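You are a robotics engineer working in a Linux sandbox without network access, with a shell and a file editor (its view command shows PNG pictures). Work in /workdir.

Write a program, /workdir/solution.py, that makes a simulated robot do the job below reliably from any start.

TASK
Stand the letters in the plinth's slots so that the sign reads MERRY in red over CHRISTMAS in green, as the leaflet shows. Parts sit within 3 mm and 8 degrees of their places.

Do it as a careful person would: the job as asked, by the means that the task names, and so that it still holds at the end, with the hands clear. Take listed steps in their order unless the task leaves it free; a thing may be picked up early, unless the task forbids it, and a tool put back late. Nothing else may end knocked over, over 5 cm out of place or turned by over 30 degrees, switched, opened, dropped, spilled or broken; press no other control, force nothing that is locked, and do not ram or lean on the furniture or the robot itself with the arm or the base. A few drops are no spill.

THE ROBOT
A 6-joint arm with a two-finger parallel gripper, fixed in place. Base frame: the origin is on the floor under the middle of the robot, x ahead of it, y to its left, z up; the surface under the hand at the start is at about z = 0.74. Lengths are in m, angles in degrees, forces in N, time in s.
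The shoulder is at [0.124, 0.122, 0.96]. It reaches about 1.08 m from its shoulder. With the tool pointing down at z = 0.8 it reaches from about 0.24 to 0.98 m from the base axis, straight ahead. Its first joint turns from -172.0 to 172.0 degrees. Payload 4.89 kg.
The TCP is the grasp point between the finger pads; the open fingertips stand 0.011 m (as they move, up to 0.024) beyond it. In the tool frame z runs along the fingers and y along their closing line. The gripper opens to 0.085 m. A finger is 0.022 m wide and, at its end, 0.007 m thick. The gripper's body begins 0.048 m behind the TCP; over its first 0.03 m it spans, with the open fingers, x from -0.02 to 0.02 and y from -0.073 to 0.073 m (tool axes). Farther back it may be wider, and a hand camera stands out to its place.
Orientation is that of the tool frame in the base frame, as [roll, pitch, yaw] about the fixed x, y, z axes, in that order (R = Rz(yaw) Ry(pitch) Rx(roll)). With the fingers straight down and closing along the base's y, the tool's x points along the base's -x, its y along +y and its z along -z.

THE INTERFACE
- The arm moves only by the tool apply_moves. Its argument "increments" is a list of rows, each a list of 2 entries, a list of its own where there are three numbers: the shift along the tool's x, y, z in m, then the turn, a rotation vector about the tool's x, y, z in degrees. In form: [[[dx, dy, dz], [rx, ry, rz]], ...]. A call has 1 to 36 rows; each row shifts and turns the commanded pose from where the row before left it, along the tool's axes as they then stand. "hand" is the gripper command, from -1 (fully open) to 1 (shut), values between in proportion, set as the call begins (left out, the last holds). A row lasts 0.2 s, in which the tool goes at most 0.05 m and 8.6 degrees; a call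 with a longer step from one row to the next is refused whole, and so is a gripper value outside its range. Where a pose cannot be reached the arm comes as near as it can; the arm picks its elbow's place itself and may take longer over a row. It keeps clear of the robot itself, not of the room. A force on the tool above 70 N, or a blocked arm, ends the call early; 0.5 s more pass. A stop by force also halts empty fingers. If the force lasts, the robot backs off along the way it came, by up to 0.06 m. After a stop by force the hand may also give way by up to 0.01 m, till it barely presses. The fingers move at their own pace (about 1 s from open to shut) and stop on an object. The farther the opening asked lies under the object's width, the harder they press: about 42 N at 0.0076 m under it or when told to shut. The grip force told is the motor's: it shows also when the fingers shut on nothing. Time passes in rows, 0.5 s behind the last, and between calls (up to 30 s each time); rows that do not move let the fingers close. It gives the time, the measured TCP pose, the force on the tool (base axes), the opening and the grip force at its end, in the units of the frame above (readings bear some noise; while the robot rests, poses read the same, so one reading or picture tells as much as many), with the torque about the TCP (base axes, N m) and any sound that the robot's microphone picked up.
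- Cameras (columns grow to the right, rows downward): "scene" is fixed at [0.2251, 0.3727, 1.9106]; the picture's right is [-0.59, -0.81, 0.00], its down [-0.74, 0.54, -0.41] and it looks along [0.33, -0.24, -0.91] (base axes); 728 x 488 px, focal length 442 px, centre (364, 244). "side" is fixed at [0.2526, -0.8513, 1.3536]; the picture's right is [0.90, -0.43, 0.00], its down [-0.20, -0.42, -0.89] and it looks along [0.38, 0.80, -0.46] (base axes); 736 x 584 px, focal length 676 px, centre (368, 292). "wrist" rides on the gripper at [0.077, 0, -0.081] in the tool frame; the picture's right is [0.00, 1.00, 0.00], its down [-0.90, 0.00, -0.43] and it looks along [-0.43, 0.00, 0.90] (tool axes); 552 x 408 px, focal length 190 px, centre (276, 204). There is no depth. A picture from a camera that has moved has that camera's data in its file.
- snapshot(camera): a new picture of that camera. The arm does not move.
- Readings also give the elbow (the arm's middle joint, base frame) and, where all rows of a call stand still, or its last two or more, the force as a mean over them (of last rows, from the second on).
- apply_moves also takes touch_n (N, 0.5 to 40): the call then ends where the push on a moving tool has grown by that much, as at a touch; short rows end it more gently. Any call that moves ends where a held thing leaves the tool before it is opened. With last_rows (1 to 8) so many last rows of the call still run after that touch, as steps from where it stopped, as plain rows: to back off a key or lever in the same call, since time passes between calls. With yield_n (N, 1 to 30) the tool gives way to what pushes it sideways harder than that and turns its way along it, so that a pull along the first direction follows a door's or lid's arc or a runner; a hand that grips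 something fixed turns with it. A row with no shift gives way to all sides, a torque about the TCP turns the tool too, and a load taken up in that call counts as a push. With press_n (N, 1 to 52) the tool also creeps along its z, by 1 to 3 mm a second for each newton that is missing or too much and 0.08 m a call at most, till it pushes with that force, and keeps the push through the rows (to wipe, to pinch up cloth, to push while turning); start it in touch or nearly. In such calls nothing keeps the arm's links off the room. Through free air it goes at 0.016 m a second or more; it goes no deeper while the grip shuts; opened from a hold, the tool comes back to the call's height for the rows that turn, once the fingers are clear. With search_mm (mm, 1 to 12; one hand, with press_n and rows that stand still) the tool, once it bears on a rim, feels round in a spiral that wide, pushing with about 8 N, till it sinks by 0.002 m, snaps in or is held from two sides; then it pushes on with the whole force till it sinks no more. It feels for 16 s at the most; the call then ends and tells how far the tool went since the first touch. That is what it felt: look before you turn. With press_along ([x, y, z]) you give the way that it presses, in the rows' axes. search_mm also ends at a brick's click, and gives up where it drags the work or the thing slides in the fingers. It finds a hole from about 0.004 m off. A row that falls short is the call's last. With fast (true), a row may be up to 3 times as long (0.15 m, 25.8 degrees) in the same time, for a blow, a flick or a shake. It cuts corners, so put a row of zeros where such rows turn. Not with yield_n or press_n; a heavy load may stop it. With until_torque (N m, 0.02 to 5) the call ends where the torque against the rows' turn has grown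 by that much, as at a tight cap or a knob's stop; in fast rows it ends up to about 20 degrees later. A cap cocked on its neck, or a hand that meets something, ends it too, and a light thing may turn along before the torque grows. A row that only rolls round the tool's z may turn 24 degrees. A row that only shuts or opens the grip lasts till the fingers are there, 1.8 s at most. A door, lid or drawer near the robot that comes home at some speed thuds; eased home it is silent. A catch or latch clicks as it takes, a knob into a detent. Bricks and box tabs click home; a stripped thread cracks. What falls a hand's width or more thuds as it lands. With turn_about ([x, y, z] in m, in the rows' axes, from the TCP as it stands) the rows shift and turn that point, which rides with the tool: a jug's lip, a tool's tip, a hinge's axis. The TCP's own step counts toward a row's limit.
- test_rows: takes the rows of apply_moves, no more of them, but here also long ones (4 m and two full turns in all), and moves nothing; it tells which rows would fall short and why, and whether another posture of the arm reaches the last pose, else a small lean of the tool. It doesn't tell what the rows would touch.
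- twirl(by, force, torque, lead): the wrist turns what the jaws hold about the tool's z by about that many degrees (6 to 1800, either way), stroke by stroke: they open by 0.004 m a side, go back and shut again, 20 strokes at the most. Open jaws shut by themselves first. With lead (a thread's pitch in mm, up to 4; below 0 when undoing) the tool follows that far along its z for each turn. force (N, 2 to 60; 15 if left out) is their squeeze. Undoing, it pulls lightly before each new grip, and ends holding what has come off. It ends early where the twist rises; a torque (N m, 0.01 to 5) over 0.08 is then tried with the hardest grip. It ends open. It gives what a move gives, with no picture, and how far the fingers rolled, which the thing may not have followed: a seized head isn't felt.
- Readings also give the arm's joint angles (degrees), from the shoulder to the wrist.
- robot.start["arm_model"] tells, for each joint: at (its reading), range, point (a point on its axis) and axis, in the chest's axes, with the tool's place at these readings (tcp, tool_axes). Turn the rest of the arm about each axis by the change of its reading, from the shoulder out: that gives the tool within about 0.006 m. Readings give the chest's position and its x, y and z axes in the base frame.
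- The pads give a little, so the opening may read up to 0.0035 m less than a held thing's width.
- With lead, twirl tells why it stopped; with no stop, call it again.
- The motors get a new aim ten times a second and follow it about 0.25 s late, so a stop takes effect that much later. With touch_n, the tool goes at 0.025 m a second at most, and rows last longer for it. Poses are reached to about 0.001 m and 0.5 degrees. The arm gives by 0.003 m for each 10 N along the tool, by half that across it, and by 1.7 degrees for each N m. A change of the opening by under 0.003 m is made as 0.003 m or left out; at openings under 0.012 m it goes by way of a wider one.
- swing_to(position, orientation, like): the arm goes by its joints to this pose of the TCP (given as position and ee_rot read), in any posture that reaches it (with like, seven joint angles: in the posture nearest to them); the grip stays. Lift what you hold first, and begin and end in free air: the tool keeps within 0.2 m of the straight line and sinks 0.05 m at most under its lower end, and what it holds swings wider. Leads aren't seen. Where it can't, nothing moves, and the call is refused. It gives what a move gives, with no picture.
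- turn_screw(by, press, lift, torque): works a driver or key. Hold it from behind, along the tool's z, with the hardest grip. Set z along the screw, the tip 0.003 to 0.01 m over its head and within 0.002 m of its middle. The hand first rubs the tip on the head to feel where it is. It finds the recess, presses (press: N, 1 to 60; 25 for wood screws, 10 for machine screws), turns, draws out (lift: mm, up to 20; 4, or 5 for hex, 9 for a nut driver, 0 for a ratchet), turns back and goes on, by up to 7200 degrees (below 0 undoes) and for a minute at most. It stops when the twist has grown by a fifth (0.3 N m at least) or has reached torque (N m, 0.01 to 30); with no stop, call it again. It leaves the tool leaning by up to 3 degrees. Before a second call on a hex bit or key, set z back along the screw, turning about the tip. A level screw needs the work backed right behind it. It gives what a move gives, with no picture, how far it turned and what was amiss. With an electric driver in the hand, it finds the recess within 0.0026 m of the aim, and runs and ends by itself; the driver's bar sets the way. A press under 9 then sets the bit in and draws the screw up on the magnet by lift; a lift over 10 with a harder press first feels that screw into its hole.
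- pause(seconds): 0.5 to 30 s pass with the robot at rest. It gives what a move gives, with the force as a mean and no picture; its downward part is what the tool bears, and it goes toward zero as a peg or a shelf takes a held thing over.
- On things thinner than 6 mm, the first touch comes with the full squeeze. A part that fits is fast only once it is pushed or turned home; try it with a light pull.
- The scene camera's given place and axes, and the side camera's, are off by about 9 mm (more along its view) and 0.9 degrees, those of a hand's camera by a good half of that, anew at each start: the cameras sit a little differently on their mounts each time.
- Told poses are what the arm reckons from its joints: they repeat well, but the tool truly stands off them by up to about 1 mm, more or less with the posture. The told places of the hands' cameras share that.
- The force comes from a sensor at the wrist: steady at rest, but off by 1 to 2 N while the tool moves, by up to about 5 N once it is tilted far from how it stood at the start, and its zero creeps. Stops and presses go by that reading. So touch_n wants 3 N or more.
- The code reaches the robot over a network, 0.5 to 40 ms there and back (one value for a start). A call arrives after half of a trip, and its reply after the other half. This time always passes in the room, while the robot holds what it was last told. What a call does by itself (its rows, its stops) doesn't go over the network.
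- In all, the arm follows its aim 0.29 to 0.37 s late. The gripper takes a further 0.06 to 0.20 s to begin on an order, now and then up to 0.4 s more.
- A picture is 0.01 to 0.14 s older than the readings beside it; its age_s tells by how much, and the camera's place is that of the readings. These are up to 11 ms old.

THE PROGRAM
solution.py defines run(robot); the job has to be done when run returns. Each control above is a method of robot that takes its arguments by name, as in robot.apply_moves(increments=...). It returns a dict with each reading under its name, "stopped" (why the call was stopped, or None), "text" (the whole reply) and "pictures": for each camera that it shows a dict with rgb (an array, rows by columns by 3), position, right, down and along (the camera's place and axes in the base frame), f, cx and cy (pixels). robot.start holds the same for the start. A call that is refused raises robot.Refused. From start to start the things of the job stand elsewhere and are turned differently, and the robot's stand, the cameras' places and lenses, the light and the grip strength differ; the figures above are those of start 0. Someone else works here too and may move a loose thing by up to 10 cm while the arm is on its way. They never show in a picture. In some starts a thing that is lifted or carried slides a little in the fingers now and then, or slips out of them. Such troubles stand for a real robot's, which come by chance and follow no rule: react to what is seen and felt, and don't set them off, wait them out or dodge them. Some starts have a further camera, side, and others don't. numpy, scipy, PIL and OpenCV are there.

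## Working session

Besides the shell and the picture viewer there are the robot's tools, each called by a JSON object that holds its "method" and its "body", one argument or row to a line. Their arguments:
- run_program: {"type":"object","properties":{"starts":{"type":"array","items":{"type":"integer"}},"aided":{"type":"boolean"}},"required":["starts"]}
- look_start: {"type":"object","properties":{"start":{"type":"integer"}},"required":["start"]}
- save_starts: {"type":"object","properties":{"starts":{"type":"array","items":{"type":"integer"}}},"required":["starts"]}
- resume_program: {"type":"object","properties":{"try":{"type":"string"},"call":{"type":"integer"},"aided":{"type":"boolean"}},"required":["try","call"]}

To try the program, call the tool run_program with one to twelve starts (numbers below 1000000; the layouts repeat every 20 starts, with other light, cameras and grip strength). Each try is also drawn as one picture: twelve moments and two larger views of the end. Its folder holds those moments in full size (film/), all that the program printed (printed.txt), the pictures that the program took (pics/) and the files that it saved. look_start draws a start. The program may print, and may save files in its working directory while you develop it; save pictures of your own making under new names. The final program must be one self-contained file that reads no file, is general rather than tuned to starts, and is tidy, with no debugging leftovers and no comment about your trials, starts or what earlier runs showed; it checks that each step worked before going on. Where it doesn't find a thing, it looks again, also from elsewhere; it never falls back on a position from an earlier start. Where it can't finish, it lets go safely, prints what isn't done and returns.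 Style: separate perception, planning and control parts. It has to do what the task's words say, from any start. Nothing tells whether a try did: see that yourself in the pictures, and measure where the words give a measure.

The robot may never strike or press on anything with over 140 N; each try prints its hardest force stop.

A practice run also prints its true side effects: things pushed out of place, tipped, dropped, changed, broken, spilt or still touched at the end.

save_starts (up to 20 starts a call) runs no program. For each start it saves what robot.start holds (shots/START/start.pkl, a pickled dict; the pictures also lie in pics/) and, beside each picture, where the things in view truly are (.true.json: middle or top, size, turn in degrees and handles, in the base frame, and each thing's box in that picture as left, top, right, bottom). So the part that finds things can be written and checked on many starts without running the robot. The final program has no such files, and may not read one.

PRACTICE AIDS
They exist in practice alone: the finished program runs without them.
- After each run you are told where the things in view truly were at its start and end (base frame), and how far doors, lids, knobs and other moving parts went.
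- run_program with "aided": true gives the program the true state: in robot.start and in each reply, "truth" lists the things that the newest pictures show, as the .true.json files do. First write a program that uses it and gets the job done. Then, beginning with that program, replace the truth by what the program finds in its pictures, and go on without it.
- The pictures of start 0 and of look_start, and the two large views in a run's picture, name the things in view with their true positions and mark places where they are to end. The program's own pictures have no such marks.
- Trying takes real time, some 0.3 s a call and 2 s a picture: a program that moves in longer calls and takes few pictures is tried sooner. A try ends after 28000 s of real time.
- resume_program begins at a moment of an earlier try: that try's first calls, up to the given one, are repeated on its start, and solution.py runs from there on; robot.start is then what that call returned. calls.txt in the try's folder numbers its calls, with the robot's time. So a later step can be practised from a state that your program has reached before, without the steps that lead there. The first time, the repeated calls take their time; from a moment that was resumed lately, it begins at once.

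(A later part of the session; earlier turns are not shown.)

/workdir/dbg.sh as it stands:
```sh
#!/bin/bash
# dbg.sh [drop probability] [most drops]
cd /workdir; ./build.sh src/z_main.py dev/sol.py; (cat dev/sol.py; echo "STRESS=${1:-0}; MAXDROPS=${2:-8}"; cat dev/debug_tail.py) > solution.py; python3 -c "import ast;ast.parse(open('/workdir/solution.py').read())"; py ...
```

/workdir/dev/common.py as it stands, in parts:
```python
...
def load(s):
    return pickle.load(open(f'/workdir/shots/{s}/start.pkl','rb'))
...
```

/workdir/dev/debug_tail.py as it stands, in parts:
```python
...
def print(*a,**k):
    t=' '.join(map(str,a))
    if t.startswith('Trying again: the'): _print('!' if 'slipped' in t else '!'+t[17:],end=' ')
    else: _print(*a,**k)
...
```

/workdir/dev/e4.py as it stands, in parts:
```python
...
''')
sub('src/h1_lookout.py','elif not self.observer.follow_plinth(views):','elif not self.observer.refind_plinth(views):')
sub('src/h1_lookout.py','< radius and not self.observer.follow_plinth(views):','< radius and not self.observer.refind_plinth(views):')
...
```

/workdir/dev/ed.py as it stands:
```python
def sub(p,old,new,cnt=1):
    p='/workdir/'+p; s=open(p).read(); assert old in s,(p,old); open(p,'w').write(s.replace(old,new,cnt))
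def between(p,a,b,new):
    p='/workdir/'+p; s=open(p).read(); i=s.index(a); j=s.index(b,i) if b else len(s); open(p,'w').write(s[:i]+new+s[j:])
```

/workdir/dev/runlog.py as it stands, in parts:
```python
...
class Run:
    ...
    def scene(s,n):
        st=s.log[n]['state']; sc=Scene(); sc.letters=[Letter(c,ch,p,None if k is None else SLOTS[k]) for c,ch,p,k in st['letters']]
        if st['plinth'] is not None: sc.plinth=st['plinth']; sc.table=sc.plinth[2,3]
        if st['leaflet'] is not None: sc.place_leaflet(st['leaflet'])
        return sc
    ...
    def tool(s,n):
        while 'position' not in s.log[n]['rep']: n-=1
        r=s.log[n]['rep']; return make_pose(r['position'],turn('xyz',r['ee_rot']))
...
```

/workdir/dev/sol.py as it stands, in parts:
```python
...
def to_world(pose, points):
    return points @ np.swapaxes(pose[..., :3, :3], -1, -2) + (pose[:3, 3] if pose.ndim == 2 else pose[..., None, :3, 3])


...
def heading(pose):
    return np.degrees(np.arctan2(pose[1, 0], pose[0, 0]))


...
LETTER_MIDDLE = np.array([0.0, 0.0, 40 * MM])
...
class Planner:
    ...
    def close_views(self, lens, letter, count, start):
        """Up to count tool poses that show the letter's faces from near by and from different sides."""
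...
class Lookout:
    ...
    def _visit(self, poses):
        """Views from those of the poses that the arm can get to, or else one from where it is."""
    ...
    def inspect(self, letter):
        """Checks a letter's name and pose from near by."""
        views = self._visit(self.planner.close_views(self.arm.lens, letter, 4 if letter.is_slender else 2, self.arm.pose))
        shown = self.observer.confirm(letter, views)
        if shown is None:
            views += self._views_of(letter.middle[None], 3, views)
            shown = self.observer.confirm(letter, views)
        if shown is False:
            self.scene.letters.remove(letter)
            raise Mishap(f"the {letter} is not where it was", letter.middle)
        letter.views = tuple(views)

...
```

View /workdir/viz/mont.png

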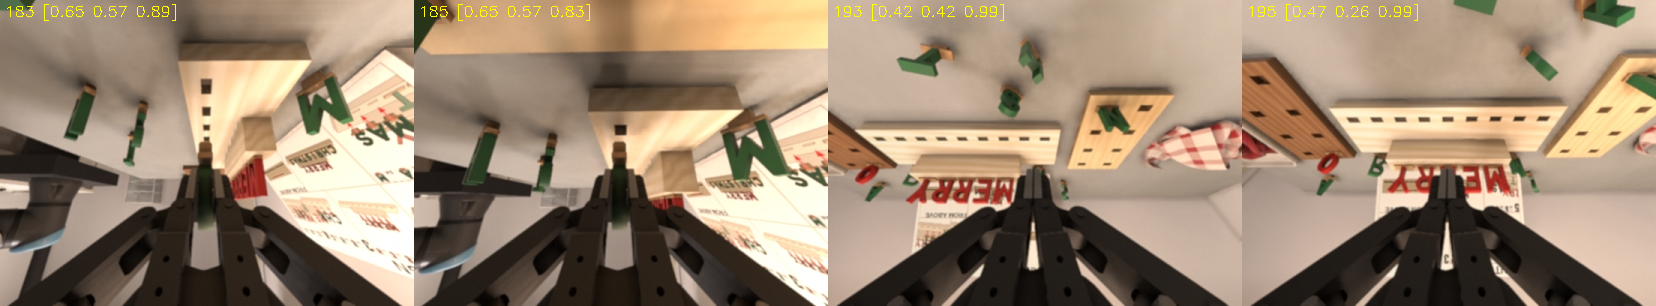

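```bash
cd /workdir/dev; cat > e.py <<'EOF'
from ed import *
sub('src/h1_lookout.py','''        """Checks a letter's name and pose from near by."""
        views = self._visit(self.planner.close_views(self.arm.lens, letter, 4 if letter.is_slender else 2, self.arm.pose))
''','''        """Checks a letter's name and pose from near by; from more sides if it is slender or the hand has failed there."""
        failed = any(np.linalg.norm(tool[:3, 3] - letter.middle) < 0.05 for tool in self.scene.failed_grasps)
        count = 4 if letter.is_slender or failed else 2
        views = self._visit(self.planner.close_views(self.arm.lens, letter, count, self.arm.pose))
''')
EOF
python e.py; cd ..; ./dbg.sh 0.2 3; awk 'length>125' dev/sol.py
```

```text
(no output)
```

{"method": "run_program", "body": {
  "starts": [104,100,79,106,84],
  "aided": true
}}

```text
start 104: the program ran to its end; ended at 1677 s after 867 calls; force stops 0; side effects: none; picture: runs/030_start104/film.png
truly, at the start (base frame, m): red letter m middle [0.809, 0.511, 0.776], turned 79.0 degrees; red letter e middle [0.807, -0.064, 0.776], turned -85.0 degrees; red letter r middle [0.474, 0.077, 0.776], turned 78.0 degrees; red letter r middle [0.5, -0.179, 0.759], turned -77.0 degrees; red letter y middle [0.848, -0.029, 0.776], turned -97.0 degrees; green letter c middle [0.399, 0.52, 0.776], turned 34.0 degrees; green letter h middle [0.537, 0.731, 0.776], turned -92.0 degrees; green letter r middle [0.71, -0.136, 0.782], turned -78.0 degrees; green letter i middle [0.729, 0.094, 0.776], turned 76.0 degrees; green letter s middle [0.854, 0.537, 0.776], turned -140.0 degrees; green letter t middle [0.512, 0.257, 0.776], turned 169.0 degrees; green letter m middle [0.522, 0.387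, 0.776], turned 101.0 degrees; green letter a middle [0.861, -0.08, 0.776], turned 26.0 degrees; green letter s middle [0.382, 0.425, 0.776], turned 139.0 degrees; stepped sign plinth middle [0.634, 0.21, 0.781], turned -90.0 degrees; leaflet middle [0.886, 0.227, 0.873], turned -89.0 degrees
truly, at the end (base frame, m): red letter m middle [0.673, 0.302, 0.844], turned 90.0 degrees; red letter e middle [0.673, 0.256, 0.844], turned -90.0 degrees; red letter r middle [0.674, 0.21, 0.844], turned -90.0 degrees; red letter r middle [0.673, 0.164, 0.844], turned -91.0 degrees; red letter y middle [0.674, 0.118, 0.844], turned -90.0 degrees; green letter c middle [0.597, 0.394, 0.788], turned -90.0 degrees; green letter h middle [0.597, 0.348, 0.788], turned -90.0 degrees; green letter r middle [0.597, 0.302, 0.788], turned -90.0 degrees; green letter i middle [0.361, 0.263, 0.776], turned 30.0 degrees; green letter s middle [0.598, 0.21, 0.788], turned -90.0 degrees; green letter t middle [0.598, 0.164, 0.788], turned -90.0 degrees; green letter m middle [0.598, 0.118, 0.788], turned -90.0 degrees; green letter a middle [0.598, 0.072, 0.788], turned 90.0 degrees; green letter s middle [0.598, 0.026, 0.788], turned -90.0 degrees; stepped sign plinth middle [0.633, 0.21, 0.781], turned -90.0 degrees; red letter o middle [0.695, -0.066, 0.782], turned -78.0 degrees
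77 rM F0; 96 rE F0; 116 rR F0; 136 rR>t F15; 154 rR F49; 173 rY F0 DROP26/33; ! 210 rY F0 DROP17/19; ! 246 rY>t E40/30; 263 rY>t E40/45; 280 rY F0; MOVED59 ! green C is not where it was. MOVED92 ! green C is not where it was. 347 gC F0; 366 gH F0; 385 gR F0 d-3.3,0.1,-0.6; 412 gI>t E8/4; 433 gI>t E8/45 d0.6,-0.1,-11.5; ! green I is not where it was.   [474] review: missing ['gI']
  [538] review: missing ['gI']
542 gS F15; 561 gT F0 DROP35/43; !   [593] review: missing ['gI']
597 gT F4; 616 gM F0; 636 gA F0; 655 gS F0;   check: empty ['green I']
  [757] review: missing ['gI']
  check: empty ['green I']
  [843] review: missing ['gI']
  check: empty ['green I']
Not in place: green I
calls 867 cpu 105 t 1677.0

start 100: the program ran to its end; ended at 1285 s after 606 calls; force stops 0; side effects: none; picture: runs/030_start100/film.png
truly, at the start (base frame, m): red letter m middle [0.812, 0.368, 0.776], turned 91.0 degrees; red letter e middle [0.584, -0.234, 0.782], turned -90.0 degrees; red letter r middle [0.457, -0.261, 0.776], turned 95.0 degrees; red letter r middle [0.838, -0.375, 0.776], turned -144.0 degrees; red letter y middle [0.644, -0.306, 0.782], turned -90.0 degrees; green letter c middle [0.495, 0.193, 0.776], turned -157.0 degrees; green letter h middle [0.36, 0.218, 0.776], turned -91.0 degrees; green letter r middle [0.845, -0.214, 0.776], turned 132.0 degrees; green letter i middle [0.527, -0.136, 0.746], turned 53.0 degrees; green letter s middle [0.506, 0.097, 0.776], turned -20.0 degrees; green letter t middle [0.402, 0.377, 0.776], turned 62.0 degrees; green letter m middle [0.676, 0.524, 0.75], turned 176.0 degrees; green letter a middle [0.79, -0.251, 0.776], turned -31.0 degrees; green letter s middle [0.809, 0.44, 0.776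], turned -18.0 degrees; stepped sign plinth middle [0.634, 0.06, 0.781], turned -90.0 degrees; red letter o middle [0.704, -0.234, 0.782], turned -90.0 degrees
truly, at the end (base frame, m): red letter m middle [0.674, 0.152, 0.844], turned 90.0 degrees; red letter e middle [0.674, 0.106, 0.844], turned -90.0 degrees; red letter r middle [0.674, 0.014, 0.844], turned -90.0 degrees; red letter r middle [0.674, 0.06, 0.844], turned -90.0 degrees; red letter y middle [0.674, -0.032, 0.844], turned 90.0 degrees; green letter c middle [0.598, 0.244, 0.788], turned -90.0 degrees; green letter h middle [0.598, 0.198, 0.788], turned 90.0 degrees; green letter r middle [0.598, 0.152, 0.788], turned -90.0 degrees; green letter i middle [0.598, 0.106, 0.788], turned -90.0 degrees; green letter s middle [0.598, 0.06, 0.788], turned -90.0 degrees; green letter t middle [0.598, 0.014, 0.788], turned -90.0 degrees; green letter m middle [0.598, -0.032, 0.788], turned -90.0 degrees; green letter a middle [0.598, -0.078, 0.788], turned 90.0 degrees; green letter s middle [0.598, -0.124, 0.788], turned -90.0 degrees; stepped sign plinth middle [0.634, 0.06, 0.781], turned -90.0 degrees; green letter n middle [0.524, 0.354, 0.782], turned -90.0 degrees
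77 rM F0; 96 rE F0 DROP39/43; ! 133 rE>t E40/15; 150 rE>t E30/45; 167 rE F0 DROP33/89; ! 205 rE>t E40/0; 222 rE>t E30/45; 239 rE F0; 259 rR F0; 279 rR>t E40/29; 296 rR F0; 315 rY F0; 334 gC F0; 354 gH F0; 373 gR F0; 396 gI>t E8/45; 418 gI F0; 437 gS F0 DROP4/66; ! 473 gS F0; 492 gT F0; 511 gM>t E38/19; 528 gM F0; 548 gA F0; 567 gS F0; The sign reads MERRY CHRISTMAS.
calls 606 cpu 53 t 1284.5

start 79: the program ran to its end; ended at 1479 s after 706 calls; force stops 0; side effects: none; picture: runs/030_start79/film.png
truly, at the start (base frame, m): red letter m middle [0.776, 0.585, 0.776], turned 56.0 degrees; red letter e middle [0.563, -0.089, 0.758], turned -169.0 degrees; red letter r middle [0.483, -0.06, 0.776], turned 39.0 degrees; red letter r middle [0.51, -0.169, 0.776], turned 94.0 degrees; red letter y middle [0.92, -0.198, 0.776], turned -53.0 degrees; green letter c middle [0.498, 0.502, 0.776], turned 153.0 degrees; green letter h middle [0.465, 0.327, 0.776], turned 157.0 degrees; green letter r middle [0.469, -0.243, 0.776], turned -153.0 degrees; green letter i middle [0.575, -0.208, 0.782], turned -91.0 degrees; green letter s middle [0.512, 0.179, 0.776], turned 176.0 degrees; green letter t middle [0.902, 0.499, 0.776], turned 145.0 degrees; green letter m middle [0.785, 0.281, 0.776], turned 47.0 degrees; green letter a middle [0.859, -0.167, 0.755], turned -28.0 degrees; green letter s middle [0.563, 0.228, 0.776], turned 91.0 degrees; green letter n middle [0.574, 0.454, 0.782], turned -90.0 degrees
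truly, at the end (base frame, m): red letter m middle [0.724, 0.252, 0.844], turned -90.0 degrees; red letter e middle [0.724, 0.206, 0.844], turned -90.0 degrees; red letter r middle [0.724, 0.114, 0.844], turned -90.0 degrees; red letter r middle [0.724, 0.16, 0.844], turned -90.0 degrees; red letter y middle [0.724, 0.068, 0.844], turned 90.0 degrees; green letter c middle [0.648, 0.344, 0.788], turned -90.0 degrees; green letter h middle [0.648, 0.298, 0.788], turned 90.0 degrees; green letter r middle [0.648, 0.252, 0.788], turned -90.0 degrees; green letter i middle [0.648, 0.206, 0.788], turned 89.0 degrees; green letter s middle [0.648, -0.024, 0.788], turned -90.0 degrees; green letter t middle [0.648, 0.114, 0.788], turned -90.0 degrees; green letter m middle [0.648, 0.068, 0.788], turned -90.0 degrees; green letter a middle [0.648, 0.022, 0.788], turned -90.0 degrees; green letter s middle [0.648, 0.16, 0.788], turned -90.0 degrees; stepped sign plinth middle [0.684, 0.16, 0.781], turned -90.0 degrees; red letter o middle [0.756, -0.138, 0.782], turned -91.0 degrees
77 rM F0; PLINTH [ 15. -62.] 96 rE>t F35; 113 rE F0; ! plinth is not where it was. 153 rE F0; MOVED22 ! red R is not where it was. MOVED66 ! red R is not where it was. 220 rR F0; 240 rR F0 DROP24/64; ! 276 rR>t E73/0; 293 rR>t E31/45; 311 rR F0 DROP24/66; ! 347 rR>t E31/45; 364 rR F0 DROP3/37; ! 400 rR>t E40/0; 417 rR>t E31/45; 435 rR F0; 454 rY F0; 473 gC F0; 492 gH F48; 511 gR F0; 535 gI F0; 554 gS F0; 574 gT>t E40/15; 591 gT F0; 610 gM F0; 630 gA>t F1; 647 gA F46; 666 gS F0; The sign reads MERRY CHRISTMAS.
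calls 706 cpu 57 t 1479.1

start 106: the program ran to its end; ended at 1431 s after 688 calls; force stops 0; side effects: none; picture: runs/030_start106/film.png
truly, at the start (base frame, m): red letter m middle [0.835, 0.422, 0.776], turned -78.0 degrees; red letter e middle [0.496, 0.116, 0.776], turned 140.0 degrees; red letter r middle [0.532, 0.035, 0.776], turned 53.0 degrees; red letter r middle [0.569, -0.246, 0.782], turned -95.0 degrees; red letter y middle [0.879, -0.204, 0.776], turned 12.0 degrees; green letter c middle [0.466, 0.218, 0.776], turned 88.0 degrees; green letter h middle [0.87, 0.508, 0.776], turned -89.0 degrees; green letter r middle [0.777, -0.287, 0.759], turned -8.0 degrees; green letter i middle [0.421, -0.301, 0.776], turned -131.0 degrees; green letter s middle [0.746, 0.004, 0.776], turned -58.0 degrees; green letter t middle [0.523, 0.277, 0.776], turned -4.0 degrees; green letter m middle [0.345, 0.294, 0.776], turned -15.0 degrees; green letter a middle [0.85, -0.154, 0.776], turned 169.0 degrees; green letter s middle [0.773, 0.465, 0.776], turned -174.0 degrees; stepped sign plinth middle [0.634, 0.11, 0.781], turned -90.0 degrees; red letter o middle [0.695, -0.185, 0.782], turned -95.0 degrees
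truly, at the end (base frame, m): red letter m middle [0.674, 0.202, 0.844], turned 90.0 degrees; red letter e middle [0.674, 0.156, 0.844], turned -90.0 degrees; red letter r middle [0.674, 0.064, 0.844], turned -90.0 degrees; red letter r middle [0.674, 0.11, 0.844], turned -90.0 degrees; red letter y middle [0.674, 0.018, 0.844], turned 90.0 degrees; green letter c middle [0.598, 0.294, 0.788], turned -90.0 degrees; green letter h middle [0.598, 0.248, 0.788], turned 90.0 degrees; green letter r middle [0.598, 0.202, 0.788], turned -90.0 degrees; green letter i middle [0.598, 0.156, 0.788], turned -90.0 degrees; green letter s middle [0.598, -0.074, 0.788], turned -90.0 degrees; green letter t middle [0.598, 0.064, 0.788], turned -90.0 degrees; green letter m middle [0.598, 0.018, 0.788], turned 90.0 degrees; green letter a middle [0.598, -0.028, 0.788], turned -90.0 degrees; green letter s middle [0.598, 0.11, 0.788], turned -90.0 degrees; stepped sign plinth middle [0.634, 0.11, 0.781], turned -90.0 degrees; green letter n middle [0.524, 0.404, 0.782], turned -90.0 degrees
PLINTH [ 10. -41.] 77 rM F0; ! plinth is not where it was. 116 rM F0; ! 149 rM F46; 168 rE F0 DROP30/47; ! 204 rE>t E73/30; 221 rE>t E30/45; 239 rE F0 DROP41/60; ! 275 rE>t E40/5; 292 rE>t E30/45; 309 rE F0; 328 rR F0; 348 rR F0 DROP40/72; ! 384 rR>t E31/45; 401 rR F0; MOVED98 ! red Y is not where it was. 445 rY F0; 464 gC F0; 483 gH F30; 503 gR>t F19; 522 gR F0; 546 gI F0; 565 gS F0 d0.7,-0.0,4.1; 590 gT F0; 609 gM F0; 629 gA F15; 648 gS F0; The sign reads MERRY CHRISTMAS.
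calls 688 cpu 61 t 1430.8

start 84: the program ran to its end; ended at 1337 s after 651 calls; force stops 0; side effects: none; picture: runs/030_start84/film.png
truly, at the start (base frame, m): red letter m middle [0.809, 0.511, 0.776], turned 79.0 degrees; red letter e middle [0.807, -0.064, 0.776], turned -85.0 degrees; red letter r middle [0.474, 0.077, 0.776], turned 78.0 degrees; red letter r middle [0.5, -0.179, 0.759], turned -77.0 degrees; red letter y middle [0.848, -0.029, 0.776], turned -97.0 degrees; green letter c middle [0.4, 0.52, 0.776], turned 34.0 degrees; green letter h middle [0.537, 0.731, 0.776], turned -92.0 degrees; green letter r middle [0.71, -0.136, 0.782], turned -78.0 degrees; green letter i middle [0.729, 0.094, 0.776], turned 76.0 degrees; green letter s middle [0.854, 0.536, 0.776], turned -140.0 degrees; green letter t middle [0.512, 0.256, 0.776], turned 169.0 degrees; green letter m middle [0.522, 0.387, 0.776], turned 101.0 degrees; green letter a middle [0.861, -0.081, 0.776], turned 26.0 degrees; green letter s middle [0.382, 0.425, 0.776], turned 139.0 degrees; stepped sign plinth middle [0.634, 0.21, 0.781], turned -90.0 degrees; red letter o middle [0.695, -0.066, 0.782], turned -78.0 degrees
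truly, at the end (base frame, m): red letter m middle [0.674, 0.302, 0.844], turned -90.0 degrees; red letter e middle [0.674, 0.256, 0.844], turned -90.0 degrees; red letter r middle [0.675, 0.21, 0.844], turned -90.0 degrees; red letter r middle [0.674, 0.164, 0.844], turned -90.0 degrees; red letter y middle [0.674, 0.118, 0.844], turned -90.0 degrees; green letter c middle [0.598, 0.394, 0.788], turned -90.0 degrees; green letter h middle [0.598, 0.348, 0.788], turned -90.0 degrees; green letter r middle [0.598, 0.302, 0.788], turned -90.0 degrees; green letter i middle [0.598, 0.256, 0.788], turned -90.0 degrees; green letter s middle [0.598, 0.026, 0.788], turned -90.0 degrees; green letter t middle [0.598, 0.164, 0.788], turned -90.0 degrees; green letter m middle [0.598, 0.118, 0.788], turned -90.0 degrees; green letter a middle [0.599, 0.072, 0.788], turned 90.0 degrees; green letter s middle [0.598, 0.21, 0.788], turned -90.0 degrees; stepped sign plinth middle [0.634, 0.21, 0.781], turned -90.0 degrees; red letter o middle [0.695, -0.066, 0.782], turned -78.0 degrees
78 rM F0; 97 rE F0; 116 rR F0 DROP17/60; ! 152 rR F0; 172 rR>t F18; ! red R is not as it was seen. 206 rR>t F34; 223 rR F0 DROP52/54; ! 259 rY F0; 278 gC F0; 299 gH F0; 318 gR F0; 341 gI F30; MOVED95 ! green S is not where it was. MOVED25 ! green S is not where it was. 409 gS F15 DROP65/72; ! 446 gS F0; 465 gT>t F0; 486 gS>t E73/22; ! green S could not be picked up. 515 gT F0; 534 gM F0; 554 gA F0; 577 gS>t E73/0; 594 gS>t E40/45; 611 gS F0; The sign reads MERRY CHRISTMAS.
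calls 651 cpu 76 t 1336.9
```

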